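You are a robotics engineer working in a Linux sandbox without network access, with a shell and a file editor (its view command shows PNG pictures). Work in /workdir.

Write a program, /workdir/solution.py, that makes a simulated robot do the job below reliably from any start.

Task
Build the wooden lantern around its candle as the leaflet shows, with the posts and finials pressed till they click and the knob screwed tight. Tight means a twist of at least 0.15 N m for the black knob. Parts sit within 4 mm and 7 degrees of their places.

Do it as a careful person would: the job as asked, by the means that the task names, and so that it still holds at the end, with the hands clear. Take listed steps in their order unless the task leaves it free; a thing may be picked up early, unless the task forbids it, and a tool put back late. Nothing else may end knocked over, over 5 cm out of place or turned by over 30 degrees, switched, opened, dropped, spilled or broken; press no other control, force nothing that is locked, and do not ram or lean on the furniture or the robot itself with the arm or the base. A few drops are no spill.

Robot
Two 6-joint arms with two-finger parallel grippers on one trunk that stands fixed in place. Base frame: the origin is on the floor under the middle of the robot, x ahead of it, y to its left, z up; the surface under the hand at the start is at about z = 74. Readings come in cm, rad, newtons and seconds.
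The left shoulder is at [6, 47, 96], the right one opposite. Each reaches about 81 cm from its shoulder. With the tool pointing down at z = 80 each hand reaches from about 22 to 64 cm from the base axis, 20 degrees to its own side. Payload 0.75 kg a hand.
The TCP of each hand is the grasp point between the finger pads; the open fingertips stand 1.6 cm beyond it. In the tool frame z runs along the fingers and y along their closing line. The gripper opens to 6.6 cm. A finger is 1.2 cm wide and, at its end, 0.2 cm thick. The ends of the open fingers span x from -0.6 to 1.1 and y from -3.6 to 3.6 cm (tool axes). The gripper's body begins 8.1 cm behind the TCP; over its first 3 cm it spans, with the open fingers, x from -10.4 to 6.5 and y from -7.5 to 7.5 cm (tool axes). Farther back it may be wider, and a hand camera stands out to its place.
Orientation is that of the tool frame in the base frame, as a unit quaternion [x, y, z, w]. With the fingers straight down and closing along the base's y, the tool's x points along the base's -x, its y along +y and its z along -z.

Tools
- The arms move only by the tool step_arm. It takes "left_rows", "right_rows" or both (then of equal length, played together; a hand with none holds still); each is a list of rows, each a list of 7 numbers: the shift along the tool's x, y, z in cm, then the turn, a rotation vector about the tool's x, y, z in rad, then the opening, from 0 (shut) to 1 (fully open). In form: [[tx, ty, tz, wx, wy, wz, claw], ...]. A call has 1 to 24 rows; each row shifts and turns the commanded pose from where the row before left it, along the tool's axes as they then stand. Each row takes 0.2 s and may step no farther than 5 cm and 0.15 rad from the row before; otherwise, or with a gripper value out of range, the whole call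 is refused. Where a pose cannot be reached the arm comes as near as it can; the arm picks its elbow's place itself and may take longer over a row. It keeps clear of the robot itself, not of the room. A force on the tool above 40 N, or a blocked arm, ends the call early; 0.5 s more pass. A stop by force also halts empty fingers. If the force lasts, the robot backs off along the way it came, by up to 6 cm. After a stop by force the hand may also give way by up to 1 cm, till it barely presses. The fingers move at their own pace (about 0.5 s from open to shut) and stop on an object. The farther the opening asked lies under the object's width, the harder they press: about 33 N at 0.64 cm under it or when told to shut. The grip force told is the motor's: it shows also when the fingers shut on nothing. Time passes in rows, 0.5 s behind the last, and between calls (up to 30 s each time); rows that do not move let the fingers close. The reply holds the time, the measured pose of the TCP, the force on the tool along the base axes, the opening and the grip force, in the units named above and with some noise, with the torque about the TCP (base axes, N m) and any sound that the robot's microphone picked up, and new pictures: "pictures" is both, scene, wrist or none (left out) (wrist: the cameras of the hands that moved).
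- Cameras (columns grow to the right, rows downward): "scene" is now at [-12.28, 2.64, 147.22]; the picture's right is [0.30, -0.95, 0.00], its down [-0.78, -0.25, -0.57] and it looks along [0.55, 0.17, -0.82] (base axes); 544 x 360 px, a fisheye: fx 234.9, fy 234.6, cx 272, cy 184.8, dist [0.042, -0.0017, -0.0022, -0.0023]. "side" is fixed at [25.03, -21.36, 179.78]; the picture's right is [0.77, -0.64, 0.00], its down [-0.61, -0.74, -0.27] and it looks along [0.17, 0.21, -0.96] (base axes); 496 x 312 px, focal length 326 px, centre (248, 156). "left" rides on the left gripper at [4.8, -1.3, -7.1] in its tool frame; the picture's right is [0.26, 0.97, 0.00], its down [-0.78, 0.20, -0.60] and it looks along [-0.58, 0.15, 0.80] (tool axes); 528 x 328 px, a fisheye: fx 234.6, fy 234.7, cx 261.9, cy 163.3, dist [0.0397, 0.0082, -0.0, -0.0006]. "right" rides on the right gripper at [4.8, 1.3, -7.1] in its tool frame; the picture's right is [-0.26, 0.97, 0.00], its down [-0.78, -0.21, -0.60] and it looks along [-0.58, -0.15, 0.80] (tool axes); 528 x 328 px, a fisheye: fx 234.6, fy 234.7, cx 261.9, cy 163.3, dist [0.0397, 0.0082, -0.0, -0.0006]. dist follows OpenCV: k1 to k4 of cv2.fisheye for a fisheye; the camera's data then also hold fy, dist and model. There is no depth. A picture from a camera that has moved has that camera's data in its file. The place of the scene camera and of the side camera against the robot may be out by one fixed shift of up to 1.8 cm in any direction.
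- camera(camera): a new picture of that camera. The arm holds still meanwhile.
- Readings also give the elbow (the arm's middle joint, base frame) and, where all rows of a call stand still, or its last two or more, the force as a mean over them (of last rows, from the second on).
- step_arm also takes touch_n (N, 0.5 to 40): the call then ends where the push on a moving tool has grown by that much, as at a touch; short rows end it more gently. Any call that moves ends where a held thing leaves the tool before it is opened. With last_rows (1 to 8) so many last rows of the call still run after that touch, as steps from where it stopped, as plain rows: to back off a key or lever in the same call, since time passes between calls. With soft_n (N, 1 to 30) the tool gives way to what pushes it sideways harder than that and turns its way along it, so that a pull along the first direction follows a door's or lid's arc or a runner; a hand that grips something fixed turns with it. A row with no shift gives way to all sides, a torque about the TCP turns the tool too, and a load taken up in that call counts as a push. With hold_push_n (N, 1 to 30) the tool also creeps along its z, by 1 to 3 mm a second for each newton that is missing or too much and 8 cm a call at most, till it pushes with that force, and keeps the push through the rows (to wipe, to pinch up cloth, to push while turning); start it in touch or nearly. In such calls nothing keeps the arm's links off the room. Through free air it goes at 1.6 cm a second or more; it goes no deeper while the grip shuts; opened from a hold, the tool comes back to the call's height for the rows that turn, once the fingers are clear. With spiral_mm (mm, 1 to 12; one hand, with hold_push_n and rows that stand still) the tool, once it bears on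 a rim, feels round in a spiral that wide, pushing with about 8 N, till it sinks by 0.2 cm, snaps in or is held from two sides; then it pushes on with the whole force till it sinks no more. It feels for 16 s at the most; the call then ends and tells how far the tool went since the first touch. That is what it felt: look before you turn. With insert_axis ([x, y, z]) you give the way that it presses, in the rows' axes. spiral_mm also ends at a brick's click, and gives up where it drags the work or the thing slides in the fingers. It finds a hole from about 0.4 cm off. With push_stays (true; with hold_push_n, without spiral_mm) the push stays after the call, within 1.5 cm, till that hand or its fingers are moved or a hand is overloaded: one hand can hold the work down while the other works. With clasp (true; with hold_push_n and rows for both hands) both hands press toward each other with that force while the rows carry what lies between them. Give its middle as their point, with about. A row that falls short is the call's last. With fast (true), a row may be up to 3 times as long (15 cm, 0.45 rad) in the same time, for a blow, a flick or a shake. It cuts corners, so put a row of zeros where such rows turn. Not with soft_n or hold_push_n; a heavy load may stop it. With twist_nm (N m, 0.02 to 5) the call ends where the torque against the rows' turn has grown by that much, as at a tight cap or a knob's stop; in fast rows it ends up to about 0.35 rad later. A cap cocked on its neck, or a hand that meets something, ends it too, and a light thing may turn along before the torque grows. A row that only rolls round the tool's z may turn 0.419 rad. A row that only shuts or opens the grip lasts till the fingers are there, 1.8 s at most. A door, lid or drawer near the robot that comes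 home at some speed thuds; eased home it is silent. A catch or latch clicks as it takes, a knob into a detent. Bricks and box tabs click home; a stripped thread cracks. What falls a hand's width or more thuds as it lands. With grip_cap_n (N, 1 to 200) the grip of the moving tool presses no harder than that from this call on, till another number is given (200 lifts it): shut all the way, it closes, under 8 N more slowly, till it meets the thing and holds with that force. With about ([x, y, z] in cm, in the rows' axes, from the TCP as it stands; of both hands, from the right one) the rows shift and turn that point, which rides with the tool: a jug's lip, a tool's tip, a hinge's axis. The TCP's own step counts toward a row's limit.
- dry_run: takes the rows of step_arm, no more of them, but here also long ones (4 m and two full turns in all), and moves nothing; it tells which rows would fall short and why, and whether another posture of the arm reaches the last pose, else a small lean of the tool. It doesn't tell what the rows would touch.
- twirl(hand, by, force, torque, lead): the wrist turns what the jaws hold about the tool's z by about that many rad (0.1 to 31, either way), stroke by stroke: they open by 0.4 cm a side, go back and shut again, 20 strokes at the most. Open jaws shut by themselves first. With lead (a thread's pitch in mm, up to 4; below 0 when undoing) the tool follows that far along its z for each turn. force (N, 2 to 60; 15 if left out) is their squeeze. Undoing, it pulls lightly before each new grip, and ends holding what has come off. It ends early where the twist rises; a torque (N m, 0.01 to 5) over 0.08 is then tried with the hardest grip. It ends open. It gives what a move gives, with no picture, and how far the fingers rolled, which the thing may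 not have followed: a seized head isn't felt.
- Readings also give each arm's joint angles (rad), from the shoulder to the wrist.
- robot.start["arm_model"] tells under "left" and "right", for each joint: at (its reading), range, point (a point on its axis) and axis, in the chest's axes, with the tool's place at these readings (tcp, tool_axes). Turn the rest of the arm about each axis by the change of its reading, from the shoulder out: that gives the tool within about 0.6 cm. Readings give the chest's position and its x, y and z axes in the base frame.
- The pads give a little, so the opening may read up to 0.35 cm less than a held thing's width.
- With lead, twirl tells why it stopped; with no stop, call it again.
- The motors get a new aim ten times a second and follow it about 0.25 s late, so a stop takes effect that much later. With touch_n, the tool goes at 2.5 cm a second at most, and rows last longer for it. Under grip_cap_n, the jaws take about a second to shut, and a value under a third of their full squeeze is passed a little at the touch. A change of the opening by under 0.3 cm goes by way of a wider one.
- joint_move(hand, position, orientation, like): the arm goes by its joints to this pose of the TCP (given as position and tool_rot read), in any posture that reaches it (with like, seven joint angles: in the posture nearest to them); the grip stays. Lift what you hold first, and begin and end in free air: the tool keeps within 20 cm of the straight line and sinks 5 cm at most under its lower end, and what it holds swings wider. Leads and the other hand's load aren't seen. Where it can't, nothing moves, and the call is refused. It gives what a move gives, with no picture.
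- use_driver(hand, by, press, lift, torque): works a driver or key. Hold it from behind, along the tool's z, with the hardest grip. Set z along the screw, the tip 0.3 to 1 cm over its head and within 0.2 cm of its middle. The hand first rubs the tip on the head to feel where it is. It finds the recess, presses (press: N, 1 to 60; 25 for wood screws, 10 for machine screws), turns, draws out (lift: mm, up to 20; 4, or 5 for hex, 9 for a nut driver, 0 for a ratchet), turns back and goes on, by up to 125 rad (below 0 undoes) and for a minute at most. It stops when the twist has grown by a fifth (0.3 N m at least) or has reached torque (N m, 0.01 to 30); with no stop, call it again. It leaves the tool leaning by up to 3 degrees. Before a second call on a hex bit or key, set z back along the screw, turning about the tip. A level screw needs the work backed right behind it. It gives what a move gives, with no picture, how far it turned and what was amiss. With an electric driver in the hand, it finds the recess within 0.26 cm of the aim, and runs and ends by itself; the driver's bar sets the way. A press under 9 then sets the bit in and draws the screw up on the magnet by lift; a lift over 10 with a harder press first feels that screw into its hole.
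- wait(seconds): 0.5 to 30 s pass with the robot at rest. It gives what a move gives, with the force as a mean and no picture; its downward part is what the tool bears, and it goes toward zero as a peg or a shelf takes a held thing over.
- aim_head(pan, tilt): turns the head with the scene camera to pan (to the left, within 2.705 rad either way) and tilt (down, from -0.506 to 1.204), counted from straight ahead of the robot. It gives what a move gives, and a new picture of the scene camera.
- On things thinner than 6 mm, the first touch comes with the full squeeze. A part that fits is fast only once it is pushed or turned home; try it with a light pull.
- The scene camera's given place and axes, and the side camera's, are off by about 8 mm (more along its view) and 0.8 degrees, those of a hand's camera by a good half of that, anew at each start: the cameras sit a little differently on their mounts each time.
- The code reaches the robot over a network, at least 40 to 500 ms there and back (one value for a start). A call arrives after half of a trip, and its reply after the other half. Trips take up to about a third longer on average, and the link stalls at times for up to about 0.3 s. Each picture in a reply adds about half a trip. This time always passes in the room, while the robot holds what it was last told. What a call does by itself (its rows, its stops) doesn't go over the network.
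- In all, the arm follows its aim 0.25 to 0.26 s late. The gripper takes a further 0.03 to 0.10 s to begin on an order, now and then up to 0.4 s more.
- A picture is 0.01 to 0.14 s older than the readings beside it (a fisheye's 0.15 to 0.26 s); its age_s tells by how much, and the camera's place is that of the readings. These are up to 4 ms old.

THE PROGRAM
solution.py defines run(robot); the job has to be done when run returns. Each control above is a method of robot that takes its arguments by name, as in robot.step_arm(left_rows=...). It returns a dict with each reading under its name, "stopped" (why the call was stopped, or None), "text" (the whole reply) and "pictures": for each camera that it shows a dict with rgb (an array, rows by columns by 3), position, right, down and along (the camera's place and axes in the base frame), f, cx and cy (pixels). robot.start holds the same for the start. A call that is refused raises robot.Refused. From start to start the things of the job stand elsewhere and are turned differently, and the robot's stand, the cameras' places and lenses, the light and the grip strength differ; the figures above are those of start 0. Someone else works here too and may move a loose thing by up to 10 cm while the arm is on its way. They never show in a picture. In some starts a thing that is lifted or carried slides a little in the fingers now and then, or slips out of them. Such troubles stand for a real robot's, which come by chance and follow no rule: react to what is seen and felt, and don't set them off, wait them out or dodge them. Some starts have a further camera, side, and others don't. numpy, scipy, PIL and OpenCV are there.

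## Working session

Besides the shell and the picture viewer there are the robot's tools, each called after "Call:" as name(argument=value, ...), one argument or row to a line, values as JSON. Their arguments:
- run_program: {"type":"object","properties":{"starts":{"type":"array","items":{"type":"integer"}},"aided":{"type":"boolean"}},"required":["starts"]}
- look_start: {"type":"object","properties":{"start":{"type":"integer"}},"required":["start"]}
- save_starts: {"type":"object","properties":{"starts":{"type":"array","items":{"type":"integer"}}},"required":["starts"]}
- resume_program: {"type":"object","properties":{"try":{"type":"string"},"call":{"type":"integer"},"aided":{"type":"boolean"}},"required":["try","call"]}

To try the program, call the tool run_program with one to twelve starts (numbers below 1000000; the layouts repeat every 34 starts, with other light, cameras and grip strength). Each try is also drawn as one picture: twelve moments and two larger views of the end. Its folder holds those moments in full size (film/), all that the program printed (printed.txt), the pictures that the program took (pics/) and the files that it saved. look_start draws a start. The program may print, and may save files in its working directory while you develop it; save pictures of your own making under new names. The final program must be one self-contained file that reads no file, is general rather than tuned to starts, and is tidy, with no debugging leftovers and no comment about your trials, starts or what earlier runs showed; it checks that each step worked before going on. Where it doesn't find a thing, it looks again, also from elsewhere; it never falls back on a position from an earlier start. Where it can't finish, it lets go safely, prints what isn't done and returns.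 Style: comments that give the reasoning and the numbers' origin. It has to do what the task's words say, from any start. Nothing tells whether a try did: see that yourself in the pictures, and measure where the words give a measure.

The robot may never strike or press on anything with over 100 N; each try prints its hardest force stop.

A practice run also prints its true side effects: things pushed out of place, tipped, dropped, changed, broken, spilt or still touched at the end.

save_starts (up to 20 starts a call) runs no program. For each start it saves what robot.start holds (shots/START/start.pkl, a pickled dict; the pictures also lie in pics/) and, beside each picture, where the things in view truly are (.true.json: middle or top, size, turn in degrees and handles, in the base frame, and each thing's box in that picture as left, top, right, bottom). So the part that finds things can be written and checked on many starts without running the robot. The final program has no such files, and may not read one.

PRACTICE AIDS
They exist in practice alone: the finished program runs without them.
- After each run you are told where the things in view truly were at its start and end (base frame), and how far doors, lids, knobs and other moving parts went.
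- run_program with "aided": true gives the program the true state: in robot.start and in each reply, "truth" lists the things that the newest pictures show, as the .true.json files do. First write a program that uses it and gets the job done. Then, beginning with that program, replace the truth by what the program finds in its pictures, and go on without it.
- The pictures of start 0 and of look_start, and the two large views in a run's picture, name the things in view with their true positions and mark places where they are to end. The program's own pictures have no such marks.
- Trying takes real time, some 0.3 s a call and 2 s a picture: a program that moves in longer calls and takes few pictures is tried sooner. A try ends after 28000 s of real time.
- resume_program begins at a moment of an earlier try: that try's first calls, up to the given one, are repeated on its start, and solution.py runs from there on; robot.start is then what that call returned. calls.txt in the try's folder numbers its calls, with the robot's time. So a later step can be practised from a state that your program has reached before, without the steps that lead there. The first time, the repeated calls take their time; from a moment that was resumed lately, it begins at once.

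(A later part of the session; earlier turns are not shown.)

```bash
cd /workdir; ls; wc src/*.py
```

```text
build.py
bundle.pkl
cal21.pkl
cal32.pkl
dev.py
dims.py
exp
kin.py
lib.py
pics
runs
shots
solution.py
src
start0
sub.py
t1.py
t2.py
t3.py
t4.py
t5.py
t6.py
t7.py
t8.py
tools.py
u1.py
u10.py
u11.py
u12.py
u13.py
u14.py
u15.py
u16.py
u2.py
u3.py
u4.py
u5.py
u6.py
u7.py
u8.py
u9.py
v
vis0.py
  173   902  6018 src/a_geometry.py
  212  1658 11840 src/b_shapes.py
  388  2472 20183 src/c_vision.py
  155  1225 10082 src/d_finding.py
  125   878  6681 src/e_room.py
  163   901  7857 src/f_hand.py
 1216  8036 62661 total
```

```bash
cd /workdir; cat src/a_geometry.py src/b_shapes.py
```

```text
"""Builds the wooden lantern with two soft arms and their hand cameras.

Lengths are in cm and angles in rad, in the robot's base frame; a pose is a 4 x 4 matrix.
"""
import itertools

import cv2
import numpy as np
from scipy.linalg import block_diag
from scipy.sparse.csgraph import dijkstra
from scipy.spatial.transform import Rotation

cv2.setNumThreads(1)

HANDS = ('left', 'right')
TABLE = 74.0                      # the task's height of the work surface
UP = np.array([0.0, 0.0, 1.0])
QUARTERS = [k * np.pi / 2 for k in range(4)]


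class Trouble(Exception):
    """A step did not work; the caller may look again and repeat it."""


# ---------------------------------------------------------------- poses

def turn(vector):
    return cv2.Rodrigues(np.asarray(vector, float))[0]


def turn_of(R):
    return Rotation.from_matrix(R).as_rotvec()


def about_y(angle):
    return turn([0, angle, 0])


def about_z(angle):
    return turn([0, 0, angle])


def pose(place=(0, 0, 0), R=np.eye(3)):
    T = np.eye(4)
    T[:3, :3], T[:3, 3] = R, place
    return T


def upright(place, yaw=0.0):
    return pose(place, about_z(yaw))


def inverse(T):
    return pose(-T[:3, 3] @ T[:3, :3], T[:3, :3].T)


def carry(T, points):
    return np.asarray(points) @ T[:3, :3].T + T[:3, 3]


def nudged(T, step):
    """T shifted by step[:3] and turned about its own origin by step[3:], along its parent's axes."""
    return pose(T[:3, 3] + step[:3], turn(step[3:]) @ T[:3, :3])


def shifted(T, step):
    return pose(T[:3, 3] + step, T[:3, :3])


def step_to(T1, T0):
    """The step that nudges T0 into T1."""
    return np.concatenate([T1[:3, 3] - T0[:3, 3], turn_of(T1[:3, :3] @ T0[:3, :3].T)])


def yaw_of(T):
    return np.arctan2(T[1, 0], T[0, 0])


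def lean_of(T):
    return np.arccos(np.clip(T[2, 2], -1, 1))


def wrap(angle, period=2 * np.pi):
    return (angle + period / 2) % period - period / 2


def ramp(value, low, high):
    return np.clip((value - low) / (high - low), 0, 1)


def norm(v):
    return np.sqrt((np.asarray(v, float) ** 2).sum(-1))


def unit(v):
    return v / (norm(v)[..., None] + 1e-12)


def cross(a, b):
    return a[..., [1, 2, 0]] * b[..., [2, 0, 1]] - a[..., [2, 0, 1]] * b[..., [1, 2, 0]]


def skew(v):
    return np.array([[0, -v[2], v[1]], [v[2], 0, -v[0]], [-v[1], v[0], 0]])


def spread(shift, height, lean, yaw):
    """Standard deviations of a pose: sideways, up, tipping and turning."""
    return np.array([shift, shift, height, lean, lean, yaw], float)


def tool_axes(heading, tilt, roll=0.0):
    """Fingers down, tipped forward by tilt towards heading, then rolled about themselves."""
    return about_z(heading) @ about_y(-tilt) @ np.diag([-1.0, 1, -1]) @ about_z(roll)


# ---------------------------------------------------------------- the arm as its motors read it

# Link lengths and joint ranges are those of robot.start['arm_model'], with the signs of the
# right arm; the third of the seven readings belongs to a joint that these arms do not have.
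SHOULDER = {'left': np.array([6.0, 47, 96]), 'right': np.array([6.0, -47, 96])}
UPPER_ARM, FOREARM, HAND_LENGTH = np.array([5.95, 0, 30]), 30.0, 19.97
CRANK = np.arctan2(UPPER_ARM[0], UPPER_ARM[2])
LOWEST = np.array([-3.05, -1.81, 0.035, -3.05, -1.83, -3.05])
HIGHEST = np.array([3.05, 1.22, 3.10, 3.05, 2.19, 3.05])
READINGS = [0, 1, 3, 4, 5, 6]
SIGNS = {'left': np.array([-1, 1, 1, -1, 1, -1]), 'right': np.ones(6)}


def linkage(side, q):
    """The tool's pose, and a point and the direction of each joint's axis."""
    waist = about_z(q[0])
    upper = waist @ about_y(q[1])
    fore = upper @ about_y(q[2])
    rolled = fore @ about_z(q[3])
    tool = rolled @ about_y(q[4]) @ about_z(q[5])
    elbow = SHOULDER[side] + upper @ UPPER_ARM
    wrist = elbow + fore[:, 2] * FOREARM
    points = np.array([SHOULDER[side], SHOULDER[side], elbow, wrist, wrist, wrist])
    axes = np.array([UP, waist[:, 1], waist[:, 1], fore[:, 2], rolled[:, 1], tool[:, 2]])
    return pose(wrist + tool[:, 2] * HAND_LENGTH, tool), points, axes


def joints_for(side, T):
    """Joint angles for any number of tool poses, elbow up and wrist bent forward."""
    wrist = T[..., :3, 3] - T[..., :3, 2] * HAND_LENGTH - SHOULDER[side]
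    upper = norm(UPPER_ARM)
    bend = np.arccos(np.clip((norm(wrist) ** 2 - upper ** 2 - FOREARM ** 2) / (2 * upper * FOREARM), -1, 1))
    waist = np.arctan2(wrist[..., 1], wrist[..., 0])
    pitch = (np.arctan2(norm(wrist[..., :2]), wrist[..., 2]) + bend
             - np.arctan2(FOREARM * np.sin(bend), upper + FOREARM * np.cos(bend)))
    c, s, cp, sp = (f(angle)[..., None] for angle in (waist, pitch) for f in (np.cos, np.sin))
    out, y, up = c * T[..., 0, :3] + s * T[..., 1, :3], c * T[..., 1, :3] - s * T[..., 0, :3], T[..., 2, :3]
    x, z = cp * out - sp * up, sp * out + cp * up   # the tool's axes along the forearm's
    return np.stack([waist, pitch - bend - CRANK, bend + CRANK, np.arctan2(y[..., 2], x[..., 2]),
                     np.arccos(np.clip(z[..., 2], -1, 1)), np.arctan2(z[..., 1], -z[..., 0])], -1)


def strain(q):
    """What a posture costs: nothing when easy, without bound near a joint's stop or a straight elbow or wrist."""
    bend, twist, pitch, roll = q[..., 2] - CRANK, abs(q[..., 3]), q[..., 4], abs(q[..., 5])
    cost = (3 * ramp(-bend, -0.9, -0.4) ** 2 + 2 * ramp(-pitch, -0.7, -0.3) ** 2 + 0.3 * twist ** 2
            + ramp(roll, 2.6, 2.9))
    allowed = ((q > LOWEST + 0.12) & (q < HIGHEST - 0.12)).all(-1) & (bend > 0.4) & (pitch > 0.3) & (twist < 1.9)
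    return np.where(allowed, cost, np.inf)


def loads(side, q):
    """The weight on each joint, from how far out the arm's mass lies from its axis; about 1 at full stretch."""
    T, points, axes = linkage(side, q)
    masses = [0.4 * points[1] + 0.6 * points[2], 0.6 * points[2] + 0.4 * points[3], (points[3] + T[:3, 3]) / 2]
    beyond = np.array([np.sum(masses[k:], 0) - (3 - k) * point for k, point in zip((0, 0, 1, 2, 2, 2), points)])
    return -cross(axes, beyond)[:, 2] / 60


# ---------------------------------------------------------------- shapes

GREEN, BROWN, CREAM, WHITE, BLACK, GREY = range(6)


class Shape:
    """A thing as boxes, upright cylinders and balls, with sample points on its edges.

    An edge point is a row of: place, direction of the edge, the normals of the two faces that
    meet there, colour, and the length of edge that it stands for.
    """

    def __init__(self, colour, spacing):
        self.colour, self.spacing = colour, spacing
        self.boxes, self.cylinders, self.balls = [], [], []
        self.edges = np.zeros((0, 14))

    def _points(self, place, along, face1, face2, colour, length):
        rows = np.zeros((len(place), 14))
        rows[:, :3], rows[:, 3:6], rows[:, 6:9], rows[:, 9:12] = place, along, face1, face2
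        rows[:, 12], rows[:, 13] = self.colour if colour is None else colour, length / len(place)
        return rows

    def line(self, a, b, face1, face2, colour=None):
        a, b = np.array(a, float), np.array(b, float)
        count = max(2, round(norm(b - a) / self.spacing))
        place = a + np.outer((np.arange(count) + 0.8) / (count + 0.6), b - a)   # keeps off the corners
        self.edges = np.vstack([self.edges, self._points(place, unit(b - a), face1, face2, colour, norm(b - a))])
        return self

    def rectangle(self, x, y, z, wide, deep, facing, inward=False, colour=None):
        """The rim of a level face that looks up (1) or down (-1); inward makes it a hole's rim."""
        for side, along, half, length in ((0, 1, wide / 2, deep / 2), (1, 0, deep / 2, wide / 2)):
            for out in (np.eye(3)[side], -np.eye(3)[side]):
                middle, reach = np.array([x, y, z]) + out * half, np.eye(3)[along] * length
                self.line(middle - reach, middle + reach, UP * facing, -out if inward else out, colour)
        return self

    def ring(self, x, y, z, radius, facing, inward=False, colour=None):
        count = max(10, round(2 * np.pi * radius / self.spacing))
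        angle = np.arange(count) * 2 * np.pi / count
        out = np.c_[np.cos(angle), np.sin(angle), np.zeros(count)]
        rows = self._points([x, y, z] + radius * out, cross(UP, out), UP * facing, -out if inward else out,
                            colour, 2 * np.pi * radius)
        self.edges = np.vstack([self.edges, rows])
        return self

    def solid(self, x, y, low, high, wide, deep):
        self.boxes.append((np.array([x, y, (low + high) / 2]), np.array([wide, deep, high - low]) / 2))
        return self

    def box(self, x, y, low, high, wide, deep, ends=(-1, 1), colour=None):
        for facing in ends:
            self.rectangle(x, y, high if facing > 0 else low, wide, deep, facing, colour=colour)
        for i, j in itertools.product((-1, 1), repeat=2):
            corner = x + i * wide / 2, y + j * deep / 2
            self.line((*corner, low), (*corner, high), (i, 0, 0), (0, j, 0), colour)
        return self.solid(x, y, low, high, wide, deep)

    def cylinder(self, x, y, low, high, radius, ends=(-1, 1), colour=None):
        for facing in ends:
            self.ring(x, y, high if facing > 0 else low, radius, facing, colour=colour)
        self.cylinders.append((x, y, low, high, radius, colour))
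        return self

    def ball(self, z, radius, half_height):
        self.balls.append((np.array([0, 0, z]), np.array([radius, radius, half_height])))
        return self

    def done(self):
        """Works out the boxes round all solids, and the ball round those."""
        self.blocks = (self.boxes + self.balls
                       + [(np.array([x, y, (low + high) / 2]), np.array([r, r, (high - low) / 2]))
                          for x, y, low, high, r, _ in self.cylinders])
        self.rounding = [0.0] * len(self.boxes) + [half[0] for _, half in self.blocks[len(self.boxes):]]
        extremes = np.array([*self.edges[:, :3], *(middle + sign * half for middle, half in self.blocks for sign in (-1, 1))])
        low, high = extremes.min(0), extremes.max(0)
        self.middle, self.half = (low + high) / 2, (high - low) / 2
        self.radius, self.height = norm(self.half), high[2]
        return self

    def outline(self, eye):
        """The edge points that face the eye, with the outlines of the round solids."""
        view = eye - self.edges[:, :3]
        found = [self.edges[((view * self.edges[:, 6:9]).sum(1) > 0) | ((view * self.edges[:, 9:12]).sum(1) > 0)]]
        for x, y, low, high, radius, colour in self.cylinders:
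            towards = eye[:2] - [x, y]
            count = max(1, round((high - low) / self.spacing))
            heights = np.outer(low + (high - low) * (np.arange(count) + 0.5) / count, UP)
            for sign in (-1, 1) if norm(towards) > 1.5 * radius else ():
                angle = np.arctan2(towards[1], towards[0]) + sign * np.arccos(radius / norm(towards))
                out, view = np.array([np.cos(angle), np.sin(angle), 0]), np.array([*unit(towards), 0])
                found.append(self._points([x, y, 0] + radius * out + heights, UP, out + view, out - view,
                                          colour, high - low))
        for middle, half in self.balls:
            view = (eye - middle) / half
            first = unit(cross(view, np.array([0.6, 0.8, 0])))
            second, angle = cross(unit(view), first), np.arange(32)[:, None] * np.pi / 16
            out = first * np.cos(angle) + second * np.sin(angle)
            place = view / (view @ view) + np.sqrt(max(1 - 1 / (view @ view), 0)) * out
            found.append(self._points(middle + place * half, unit(cross(view, out) * half), out + unit(view),
                                      out - unit(view), None, 2 * np.pi * half[0]))
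        return np.vstack(found)

    def hides(self, points, eye):
        """Which of the points have one of the solids between them and the eye."""
        skin = 0.02   # a point on a solid's own surface must not count as behind it
        ray = eye - points + 1e-9
        hidden = np.zeros(len(points), bool)

        def slabs(start, way, half):
            a, b = (-half - start) / way, (half - start) / way
            return np.minimum(a, b).max(1), np.maximum(a, b).min(1)

        def sphere(start, way):
            a, b = (way * way).sum(1), (start * way).sum(1)
            root = np.sqrt(np.maximum(b * b - a * ((start * start).sum(1) - 1), 0))
            return (-b - root) / a, (-b + root) / a

        spans = [slabs(points - middle, ray, half - skin) for middle, half in self.boxes]
        spans += [sphere((points - middle) / (half - skin), ray / (half - skin)) for middle, half in self.balls]
        for x, y, low, high, radius, _ in self.cylinders:
            a = sphere((points[:, :2] - [x, y]) / (radius - skin), ray[:, :2] / (radius - skin))
            b = slabs(points[:, 2:] - (low + high) / 2, ray[:, 2:], (high - low) / 2 - skin)
            spans.append((np.maximum(a[0], b[0]), np.minimum(a[1], b[1])))
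        for enter, leave in spans:
            hidden |= (leave > np.maximum(enter, 0)) & (enter < 1)
        return hidden


# The kit's sizes, measured from close pictures of its parts. Each part's origin is the middle of
# its underside.
BASE_TOP = 2.0
CORNERS = [(5.0 * i, 5.0 * j) for i, j in ((1, 1), (-1, 1), (-1, -1), (1, -1))]
TENON, POST_TOP = 1.1, 14.12
PANEL_HEIGHT = 12.8
ROOF_TOP, SCREW_TOP = 1.42, 7.7
ROOF_PINS = [(1.045 * x, 1.045 * y) for x, y in CORNERS]
BLOCK_HEIGHT = 1.2
BLOCK_WIDTHS = {'large block': 5.8, 'medium block': 4.5, 'small block': 3.2}
TRAY_FLOOR, TRAY_RIM, TRAY_SIZE = 0.5, 1.5, (32.0, 28.0)
LEAFLET_LEAN = 0.41
RACK_PLACES, POST_ROW, PANEL_ROW = (-4.6, 0.6, 5.8, 11.0), -6.95, 6.05   # along and across the left tray


def kit_shapes():
    shapes = {}
    base = shapes['base'] = Shape(BROWN, 0.5).box(0, 0, 0.25, BASE_TOP, 14.5, 14.5)
    base.cylinder(0, 0, BASE_TOP, BASE_TOP + 0.7, 0.33, (1,), CREAM)
    for x, y in CORNERS:
        base.rectangle(x, y, BASE_TOP, 1.2, 1.2, 1, inward=True)
    shapes['dish'] = Shape(BROWN, 0.4).cylinder(0, 0, 0, 1.5, 2.9).ring(0, 0, 1.5, 2.3, 1, inward=True)
    shapes['candle'] = Shape(CREAM, 0.5).cylinder(0, 0, 0, 7.0, 2.19).solid(0, 0, 7.0, 8.9, 0.8, 0.8)
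    post = shapes['post'] = Shape(GREY, 0.6).box(0, 0, TENON, POST_TOP, 2.0, 2.0).solid(0, 0, 0, TENON, 1.1, 1.1)
    post.cylinder(0, 0, POST_TOP, 15.0, 0.33, (1,), CREAM)
    shapes['panel'] = Shape(BROWN, 0.7).box(0, 0, 0, PANEL_HEIGHT, 8.6, 0.5)
    roof = shapes['roof'] = Shape(GREY, 0.5).box(0, 0, 0, ROOF_TOP, 13.25, 13.25)
    roof.box(0, 0, ROOF_TOP, 4.8, 1.15, 1.15, (1,), CREAM).cylinder(0, 0, 4.8, SCREW_TOP, 0.36, (1,))
    for x, y in ROOF_PINS:
        roof.cylinder(x, y, ROOF_TOP, ROOF_TOP + 0.7, 0.3, (1,), CREAM)
    for name, wide in BLOCK_WIDTHS.items():
        block = shapes[name] = Shape(BROWN, 0.35).box(0, 0, 0, BLOCK_HEIGHT, wide, wide)
        block.rectangle(0, 0, BLOCK_HEIGHT, 1.3, 1.3, 1, inward=True)
    shapes['bead'] = Shape(GREY, 0.2).ball(0.9, 1.17, 0.98).ring(0, 0, 1.82, 0.42, 1, inward=True)
    shapes['knob'] = Shape(BLACK, 0.3).ball(1.55, 1.48, 1.6)
    shapes['finial'] = Shape(BLACK, 0.2).cylinder(0, 0, 0, 0.95, 0.83, (-1,)).ball(0.95, 0.83, 0.85)
    long, wide = TRAY_SIZE
    tray = shapes['tray'] = Shape(GREEN, 1.0).rectangle(0, 0, 0, long - 0.25, wide - 0.25, -1)
    tray.rectangle(0, 0, TRAY_RIM - 0.15, long - 0.1, wide - 0.1, 1)   # the rim is rounded
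    tray.solid(0, 0, 0, TRAY_FLOOR, long - 0.3, wide - 0.3)
    for sign in (-1, 1):
        tray.solid(sign * (long / 2 - 0.45), 0, 0, TRAY_RIM - 0.15, 0.6, wide - 0.3)
        tray.solid(0, sign * (wide / 2 - 0.45), 0, TRAY_RIM - 0.15, long - 0.3, 0.6)
    rack = shapes['rack'] = Shape(CREAM, 0.8).box(3.2, POST_ROW, TRAY_FLOOR, TRAY_FLOOR + TENON, 20.0, 3.4, (1,))
    for x in RACK_PLACES:
        rack.solid(x - 0.65, PANEL_ROW, TRAY_FLOOR, 1.7, 0.6, 7.2).solid(x + 0.65, PANEL_ROW, TRAY_FLOOR, 1.7, 0.6, 7.2)
    shapes['leaflet'] = Shape(CREAM, 1.5).box(0, 0, 0, 29.7, 0.3, 42.0)
    shapes['wall'] = Shape(GREY, 1.0).solid(0, -5, 0, 100, 200, 10)
    shapes['sticks'] = Shape(CREAM, 0.8).box(10, 5, TRAY_FLOOR, 1.7, 0.8, 10, (1,)).box(4, 5, TRAY_FLOOR, 1.7, 0.8, 10, (1,))
    # The gripper behind its fingers, within the span that the task gives: the rail, the bracket,
    # the camera and the wrist.
    shapes['gripper'] = (Shape(BLACK, 1.0).solid(0.25, 0, -11.1, -8.1, 7.5, 15.0).solid(-6.9, 0, -14.0, -8.1, 7.0, 6.0)
                         .solid(5.0, 0, -11.0, -6.2, 3.0, 5.0).solid(0, 0, -23.0, -11.1, 7.0, 7.0))
    shapes['fingers'] = Shape(BLACK, 1.0).solid(0.6, 0, -8.1, 1.6, 5.0, 13.0)
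    shapes['forearm'] = Shape(BLACK, 1.0).solid(0, 0, -3.0, FOREARM, 7.0, 7.0)
    return {name: shape.done() for name, shape in shapes.items()}


SHAPES = kit_shapes()

# A finger in the tool frame, measured from the hand cameras' pictures, with y counted outward from
# its inner face. Its tip, knuckle, bulge and root are each given as z, both ends in x, and thickness.
FINGER = [(1.6, -0.18, 0.78, 0.21), (-3.4, -1.4, 1.9, 3.0), (-4.7, -1.7, 2.95, 3.9), (-7.0, -2.0, 3.2, 4.2)]
TIP = np.array([0.3, 0.0, 1.6])


def finger_corners(gap, side):
    return [np.array([(x, side * (gap / 2 + y), z) for x in (back, front) for y in (0, thick)])
            for z, back, front, thick in FINGER]


def finger_shape(gap):
    """The edges that both fingertips show against the background: outer, inner and the very end."""
    shape = Shape(BLACK, 0.25)
    for side in (-1, 1):
        tip, inward = finger_corners(gap, side)[0], (0, -side, 0)
        shape.line(tip[3], tip[3] + [0.648, 1.17 * side, -3.0], (0.98, 0, 0.2), (0, 0.93 * side, 0.37))
        shape.line(tip[0], tip[0] + [-1.026, 0.264 * side, -3.0], (-0.95, 0, 0.3), inward)
        shape.line(tip[0], tip[2], UP, inward)
    return shape.done()
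```

```bash
cd /workdir; cat src/c_vision.py
```

```text
# ---------------------------------------------------------------- pictures

class Picture:
    """One picture with its lens, its pose T, and how much each pixel has of each of the kit's colours."""

    def __init__(self, data, camera):
        self.camera, self.T = camera, camera.pose()
        self.focus = np.array([data['f'], data.get('fy', data['f'])])
        self.centre = np.array([data['cx'], data['cy']]) - 0.5   # counted from the first pixel's middle
        self.fisheye = np.array(data['dist']) if data.get('model') == 'fisheye' else None
        rgb = cv2.GaussianBlur(data['rgb'].astype(np.float32), (0, 0), 0.6)
        rows, columns = rgb.shape[:2]
        self.inside = np.zeros((rows, columns), np.uint8)
        cv2.circle(self.inside, (columns // 2, rows // 2), round(1.19 * data['f']), 1, -1)   # the lens's circle
        self.inside[:3] = self.inside[-3:] = self.inside[:, :3] = self.inside[:, -3:] = 0
        self.free = self.inside.copy()
        # Colour steps count half as much again as brightness steps: shadows make none.
        tones = cv2.transform(rgb, np.array([[1 / 3, 1 / 3, 1 / 3], [1.5, -1.5, 0], [0, 1.5, -1.5]]))
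        self.tones = (tones * 64).astype(np.int16)   # whole numbers save memory
        self.paint = self._colours(cv2.GaussianBlur(rgb, (0, 0), 0.5))

    def _colours(self, rgb):
        """Colours are judged against the grey table, which takes out exposure and colour cast."""
        grid = np.mgrid[34:76:1.5, -60:60:1.5, TABLE:TABLE + 1].reshape(3, -1).T
        spots = self.pixels(grid)
        seen = self.sample(rgb, spots)[self.has(self.inside, spots)] + 1
        red, yellow = np.log(seen[:, 0] / seen[:, 1]), np.log(seen[:, 1] / seen[:, 2])
        grey = seen[(seen[:, 1] > 85) & (red > -0.045) & (red < 0.08) & (yellow > -0.08) & (yellow < 0.14)]
        if len(grey) > 60 or not self.camera.greys:
            self.camera.greys.append(np.median(grey if len(grey) > 10 else rgb.reshape(-1, 3), 0))
        # The cast belongs to the camera, the brightness also to the view.
        greys = np.array(self.camera.greys)
        table = np.median(greys / greys[:, 1:2], 0) * np.sqrt(greys[-1, 1] * np.median(greys[:, 1]))
        level = np.log((rgb + 12) / (table + 12).astype(np.float32))
        red, yellow, light = level[..., 0] - level[..., 1], level[..., 1] - level[..., 2], level[..., 1]
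        paint = [None] * 6
        paint[GREEN] = ramp(-red, 0.025, 0.06) * ramp(yellow, 0.03, 0.09)
        paint[BROWN] = ramp(red, 0.07, 0.14)
        paint[CREAM] = ramp(yellow, 0.04, 0.13) * ramp(red, -0.045, -0.015) * ramp(-red, -0.2, -0.12) * ramp(light, -0.7, -0.4)
        plain = ramp(-yellow, -0.1, -0.04) * ramp(-red, -0.1, -0.05)
        paint[GREY] = plain * ramp(light, -1.1, -0.7)
        paint[WHITE] = plain * np.clip(ramp(light, 0.02, 0.2) + ramp(-yellow, 0.02, 0.08), 0, 1) * ramp(light, -0.2, 0)
        paint[BLACK] = ramp(-light, 0.55, 0.95) * ramp(-red, -0.2, -0.1)
        return [(layer * 255).astype(np.uint8) for layer in paint]

    def pixels(self, points):
        seen = (points - self.T[:3, 3]) @ self.T[:3, :3]
        if self.fisheye is None:
            scale = 1 / np.maximum(seen[..., 2], 1e-3)
        else:
            aside = np.hypot(seen[..., 0], seen[..., 1]) + 1e-9
            angle = np.minimum(np.arctan2(aside, seen[..., 2]), 1.6)
            k, square = self.fisheye, angle * angle
            scale = angle * (1 + square * (k[0] + square * (k[1] + square * (k[2] + square * k[3])))) / aside
        return self.centre + self.focus * seen[..., :2] * scale[..., None]

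    @staticmethod
    def sample(image, spots):
        flat = spots.reshape(-1, 2).astype(np.float32)
        padded = np.concatenate([flat, np.zeros((-len(flat) % 256, 2), np.float32)]).reshape(-1, 256, 2)
        values = cv2.remap(image, padded, None, cv2.INTER_LINEAR, borderMode=cv2.BORDER_REPLICATE)
        return values.reshape(-1, *image.shape[2:])[:len(flat)].reshape(*spots.shape[:-1], *image.shape[2:])

    @staticmethod
    def has(mask, spots):
        index = np.clip(spots + 0.5, 0, [mask.shape[1] - 1, mask.shape[0] - 1]).astype(int)
        return mask[index[..., 1], index[..., 0]] > 0

    def blot(self, mask, corners, border=0):
        """Clears from the mask what the convex body with these corners covers."""
        corners = np.asarray(corners)
        share = np.linspace(0, 1, 6)[:, None, None, None]   # a fisheye bends the edges
        spots = self.pixels((corners * share + corners[:, None] * (1 - share)).reshape(-1, 3))
        hull = cv2.convexHull(np.clip(spots, -2000, 2000).round().astype(np.int32))
        cv2.fillConvexPoly(mask, hull, 0)
        if border:
            cv2.polylines(mask, [hull], True, 0, 2 * border)


class Sight:
    """The edges of one thing in one picture: where they should be, and where they are found."""

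    def __init__(self, picture, thing, T, others):
        self.picture, self.thing = picture, thing
        eye = picture.T[:3, 3]
        own_eye = carry(inverse(T), eye)
        edges = thing.shape.outline(own_eye)
        points = carry(T, edges[:, :3])
        keep = picture.has(picture.inside if thing.kind == 'fingers' else picture.free, picture.pixels(points))
        keep &= norm(cross(edges[:, 3:6], unit(own_eye - edges[:, :3]))) > 0.15   # not seen end on
        middle = carry(T, thing.shape.middle) - eye
        for shape, place in [(thing.shape, T)] + others if keep.any() else ():
            way = carry(place, shape.middle) - eye
            span = shape.radius / norm(way) + thing.shape.radius / norm(middle)
            if keep.any() and (span > 0.7 or norm(unit(way) - unit(middle)) < 1.1 * span):
                back = inverse(place)
                keep[keep] = ~shape.hides(carry(back, points[keep]), carry(back, eye))
        self.edges = edges[keep]
        view = own_eye - self.edges[:, :3]
        self.rim = ((view * self.edges[:, 6:9]).sum(1) > 0) != ((view * self.edges[:, 9:12]).sum(1) > 0)
        self.count, self.reach, self.share, self.worth = len(self.edges), None, 0.0, np.zeros(0)

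    def project(self, T):
        """Works out each point's pixel, and how that moves across the edge as the thing does."""
        points = carry(T, self.edges[:, :3])
        self.spots = self.picture.pixels(points)
        slope = (self.picture.pixels(points[:, None] + 1e-3 * np.eye(3)) - self.spots[:, None]) / 1e-3
        along = np.einsum('ni,nij->nj', self.edges[:, 3:6] @ T[:3, :3].T, slope)
        out = np.einsum('ni,nij->nj', (self.edges[:, 6:9] + self.edges[:, 9:12]) @ T[:3, :3].T, slope)
        across = unit(along[:, ::-1] * [1, -1])
        self.across = across * np.where((across * out).sum(1) < 0, -1, 1)[:, None]
        # Points nearer than 4 px to each other read the same pixels and so count for less.
        self.worth = np.minimum(norm(along) * self.edges[:, 13] / 4, 1)
        push = np.einsum('nij,nj->ni', slope, self.across)
        self.lever = np.c_[push, cross(points - carry(T, self.thing.shape.middle), push)]

    def doubt(self, covariance):
        """How far, in pixels, the edges may lie from where they are expected."""
        return 2.5 * np.sqrt(np.quantile(((self.lever @ covariance) * self.lever).sum(1), 0.8))

    def search(self, reach):
        """Looks across each edge for the sharpest step that has the thing's colour on its inner side."""
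        self.reach = reach
        stride = max(0.5, reach / 16)
        steps = np.arange(-round(reach / stride) - 5, round(reach / stride) + 6) * stride
        line = self.spots[:, None] + steps[:, None] * self.across[:, None]
        aside = 1.3 * self.across[:, None, ::-1] * [1, -1]
        tones = self.picture.sample(self.picture.tones, np.array([line - aside, line, line + aside])).mean(0) / 64
        sharp = norm(tones[:, 3:] - tones[:, :-3]) / np.sqrt(tones[:, 3:, 0] + tones[:, :-3, 0] + 16)
        paint = np.zeros(line.shape[:2])
        for colour in np.unique(self.edges[:, 12]):
            rows = self.edges[:, 12] == colour
            paint[rows] = self.picture.sample(self.picture.paint[int(colour)], line[rows]) / 255
        inner, outer = np.maximum(paint[:, :-9], paint[:, 2:-7]), paint[:, 9:]
        before, middle, after = sharp[:, 2:-4], sharp[:, 3:-3], sharp[:, 4:-2]
        where = (steps[:-9] + steps[9:]) / 2
        contrast = np.maximum(inner - outer, 0)
        if reach > 9:   # from afar only the border of the colour can be told from other edges
            fits = contrast * self.rim[:, None]
        else:
            fits = np.where(self.rim[:, None], (inner + contrast) / 2, np.maximum(inner, outer) / 2)
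        peak = (middle >= before) & (middle > after) & (middle > 0.3) & (fits > 0.12)
        score = peak * np.sqrt(middle) * fits * np.exp(-0.5 * (where / (0.6 * reach)) ** 2)
        best = np.arange(self.count), score.argmax(1)
        bend = np.minimum(before[best] - 2 * middle[best] + after[best], -1e-6)
        offset = where[best[1]] + stride * np.clip((before[best] - after[best]) / bend / 2, -1, 1)
        self.found = self.spots + offset[:, None] * self.across
        self.hit = score[best] > 0
        if self.thing.kind != 'fingers':
            self.hit &= self.picture.has(self.picture.free, self.found)

    def evidence(self):
        """The normal equations for the step of the thing against the camera."""
        miss = ((self.found - self.spots) * self.across).sum(1)
        self.share = (self.worth * self.hit * (abs(miss) < 1.1)).sum() / self.worth.sum()
        noise = max(0.5, self.reach / 5)
        weight = self.worth * self.hit / (1 + (miss / (2 * noise)) ** 2) ** 2 / noise ** 2
        # Blur and glare swell or shrink an outline by about 0.3 px; a seventh unknown takes that up.
        lever = np.c_[self.lever, self.rim]
        H, g = lever.T @ (lever * weight[:, None]), lever.T @ (weight * miss)
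        swell = H[:6, 6] / (H[6, 6] + 1 / 0.3 ** 2)
        H, g = H[:6, :6] - np.outer(swell, H[6, :6]), g[:6] - swell * g[6]
        # However many points agree, no picture fixes a thing better than to a third of a pixel.
        distance = norm(self.thing.middle() - self.picture.T[:3, 3])
        limit = max(0.015, 0.6 * noise * distance / self.picture.focus[0])
        damping = np.eye(6) + H * np.repeat([limit, limit / self.thing.shape.radius], 3) ** 2
        return np.linalg.solve(damping, H), np.linalg.solve(damping, g)


def agreement(sights):
    """The share of all the edges sought that were found in their places."""
    return sum(s.share * s.worth.sum() for s in sights) / (sum(s.worth.sum() for s in sights) + 1e-9)


# ---------------------------------------------------------------- the estimate of where everything is

class Frame:
    """A pose under a parent frame, with six unknowns in the estimate that nudge it."""

    def __init__(self, world, T, doubt, parent=None):
        self.world, self.unknowns = world, world.allot(6)
        self.put(T, doubt, parent)

    def put(self, T, doubt, parent=None):
        self.nominal, self.parent = T, parent
        self.world.forget(self.unknowns, doubt)

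    def loosen(self, doubt):
        self.world.P[self.unknowns, self.unknowns] += np.diag(np.square(doubt))

    def local(self):
        return nudged(self.nominal, self.world.x[self.unknowns])

    def pose(self):
        return self.local() if self.parent is None else self.parent.pose() @ self.local()

    def lever(self, point):
        """How the unknowns shift and turn a point that rides on this frame."""
        if self.parent is None:
            lever, axes = np.zeros((6, len(self.world.x))), np.eye(3)
        else:
            lever, axes = self.parent.lever(point), self.parent.pose()[:3, :3]
        lever[:3, self.unknowns] = np.hstack([axes, skew(self.pose()[:3, 3] - point) @ axes])
        lever[3:, self.unknowns] = np.hstack([np.zeros((3, 3)), axes])
        return lever

    def under(self, frame):
        return self.parent is not None and (self.parent is frame or self.parent.under(frame))


class Camera(Frame):
    def __init__(self, world, T, doubt, parent=None):
        super().__init__(world, T, doubt, parent)
        self.greys = []   # the table's colour in each of its pictures


class Thing(Frame):
    def __init__(self, world, kind, T, doubt, parent=None):
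        super().__init__(world, T, doubt, parent)
        self.kind, self.shape = kind, SHAPES.get(kind)

    def middle(self):
        return carry(self.pose(), self.shape.middle)


class Wrist:
    """Where a hand truly is, given its motors' readings q.

    The task says that a hand lies some millimetres and up to 6 degrees off its readings. That is
    modelled as a zero error of each joint, a sag of the three loaded joints, a shift and tip of
    the arm's foot, and a small remainder that wanders as the arm moves.
    """
    DOUBT = np.array([0.02, 0.012, 0.012, 0.04, 0.04, 0.04] + [0.012] * 3 + [0.5, 0.5, 0.7, 0.005, 0.005])
    WANDER = np.array([0.07] * 3 + [0.0025] * 3)
    parent = None

    def __init__(self, world, side, q):
        self.world, self.side, self.q = world, side, q
        self.errors, self.rest = world.allot(14), world.allot(6)
        world.forget(self.errors, self.DOUBT)
        world.forget(self.rest, self.WANDER)
        self.known = None, None

    def read(self, q):
        moved = step_to(linkage(self.side, q)[0], linkage(self.side, self.q)[0])
        kept = 0.9 * np.exp(-norm(moved[:3]) / 15 - norm(moved[3:]))
        self.q = q
        x, P = self.world.x, self.world.P
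        x[self.rest] *= kept
        P[self.rest] *= kept
        P[:, self.rest] *= kept
        P[self.rest, self.rest] += (1 - kept ** 2) * np.diag(self.WANDER ** 2)

    def _model(self, q):
        errors = self.world.x[self.errors]
        load = np.diag(loads(self.side, q))[:, [1, 2, 4]]
        T, points, axes = linkage(self.side, q + errors[:6] + load @ errors[6:9])
        foot = pose(SHOULDER[self.side] + errors[9:12], turn([*errors[12:], 0])) @ pose(-SHOULDER[self.side])
        return nudged(foot @ T, self.world.x[self.rest]), points, axes, load

    def _now(self):
        key = self.q.tobytes() + self.world.x[self.errors.start:self.rest.stop].tobytes()
        if key != self.known[0]:
            self.known = key, self._model(self.q)
        return self.known[1]

    def pose(self, q=None):
        return (self._now() if q is None else self._model(q))[0]

    def lever(self, point):
        T, points, axes, load = self._now()
        joints = np.vstack([cross(axes, point - points).T, axes.T])

        def rigid(origin):
            return np.block([[np.eye(3), skew(origin - point)], [np.zeros((3, 3)), np.eye(3)]])

        lever = np.zeros((6, len(self.world.x)))
        lever[:, self.errors] = np.hstack([joints, joints @ load, rigid(SHOULDER[self.side])[:, :5]])
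        lever[:, self.rest] = rigid(T[:3, 3])
        return lever

    def under(self, frame):
        return False


class World:
    """A Kalman filter over the errors of arms and cameras and the poses of all things."""
    # The farthest, in pixels, that a thing's edges are sought: large plain things can be followed
    # from far off, small ones would be mistaken for their neighbours.
    REACH = {'tray': 48, 'base': 40, 'fingers': 40, 'roof': 12, 'post': 7, 'panel': 7, 'rack': 7, 'sticks': 7}

    def __init__(self):
        self.x, self.P, self.things = np.zeros(0), np.zeros((0, 0)), []

    def allot(self, count):
        self.x, self.P = np.pad(self.x, (0, count)), np.pad(self.P, (0, count))
        return slice(len(self.x) - count, len(self.x))

    def forget(self, unknowns, doubt):
        self.x[unknowns] = self.P[unknowns] = self.P[:, unknowns] = 0
        self.P[unknowns, unknowns] = np.diag(np.square(doubt))

    def add(self, kind, T, doubt, parent=None):
        self.things.append(Thing(self, kind, T, doubt, parent))
        return self.things[-1]

    def of(self, *kinds):
        return [thing for thing in self.things if thing.kind in kinds]

    def sight(self, picture, thing):
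        others = [(other.shape, other.pose()) for other in self.things if other is not thing]
        return Sight(picture, thing, thing.pose(), [] if thing.kind == 'fingers' else others)

    def study(self, picture, things, tries=2):
        """Improves the estimate from one picture; returns each thing's Sight.

        A fit that finds few edges may have caught the wrong ones. It is then repeated with more
        doubt about the camera's pose, and from other likely turns of it; the best fit counts.
        """
        start, P, camera = self.x.copy(), self.P, picture.camera
        slack = camera.parent.rest if camera.parent else camera.unknowns
        wider = P.copy()
        wider[slack, slack] += np.diag((4 * Wrist.WANDER) ** 2)
        lever = camera.lever(picture.T[:3, 3])[3:]
        kicks = 1.3 * np.linalg.solve(np.linalg.cholesky(lever @ wider @ lever.T), lever @ wider)
        fits = []
        for k, kick in enumerate([0, 0, *kicks, *-kicks][:tries]):
            self.x, self.P = start + kick, wider if k else P
            fitted, sights = self._fit(picture, things, start)
            fits.append((agreement(sights.values()) - 0.08 * (k > 0), -k, self.x, fitted, sights))
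            if fits[-1][0] > 0.68:
                break
        share, _, x, fitted, sights = max(fits)
        self.x, self.P = (start, P) if tries > 2 and share < 0.35 else (x, fitted)
        picture.T = camera.pose()
        return sights

    def _fit(self, picture, things, start):
        """Fits the things' edges, from far to near."""
        camera, P = picture.camera, self.P
        picture.T = camera.pose()
        placed = {thing: (thing.shape, thing.pose()) for thing in self.things}
        sights, doubted = {}, set()
        for attempt in range(8):
            used, wide = [], False
            for thing in things:
                old = sights.get(thing)
                if old is None or (old.reach or 99) > 6:   # what is hidden changes with larger steps
                    others = [entry for other, entry in placed.items() if thing.kind != 'fingers' and other is not thing]
                    sights[thing] = Sight(picture, thing, thing.pose(), others)
                sight = sights[thing]
                if sight.count < 6 or thing in doubted:
                    sight.reach = 2.5
                    continue
                sight.project(thing.pose())
                lever = thing.lever(thing.middle()) - camera.lever(thing.middle())
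                reach, limit = sight.doubt(lever @ P @ lever.T), self.REACH.get(thing.kind, 12)
                if reach > 1.5 * limit and attempt < 3:
                    wide = True
                    continue
                last = old.reach if old is not None and old.reach else None
                sight.search(float(np.clip(reach, 2.5, limit) if last is None else max(2.5, np.clip(reach, last / 2.2, last / 1.4))))
                wide |= sight.reach > 2.5
                used.append((sight, lever))
            if not used:
                continue
            levers = np.vstack([lever for _, lever in used])
            spread_out = levers @ self.P
            for _ in range(3):
                H, g = zip(*(sight.evidence() for sight, _ in used))
                H = block_diag(*H)
                gain = np.linalg.solve((np.eye(len(H)) + H @ spread_out @ levers.T).T, spread_out).T
                self.x = start + gain @ (np.concatenate(g) + H @ levers @ (self.x - start))
                picture.T = camera.pose()
                for sight, _ in used:
                    sight.project(sight.thing.pose())
            P = self.P - gain @ H @ spread_out
            placed = {thing: (thing.shape, thing.pose()) for thing in self.things}
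            # A thing whose edges are mostly missing is not where it was thought; it must not pull at the rest.
            missing = {sight.thing for sight, _ in used if sight.reach <= 2.5 and sight.share < 0.3}
            doubted |= missing
            if not wide and not missing:
                break
        if not used:
            self.x, P = start, self.P
        return (P + P.T) / 2, sights
```

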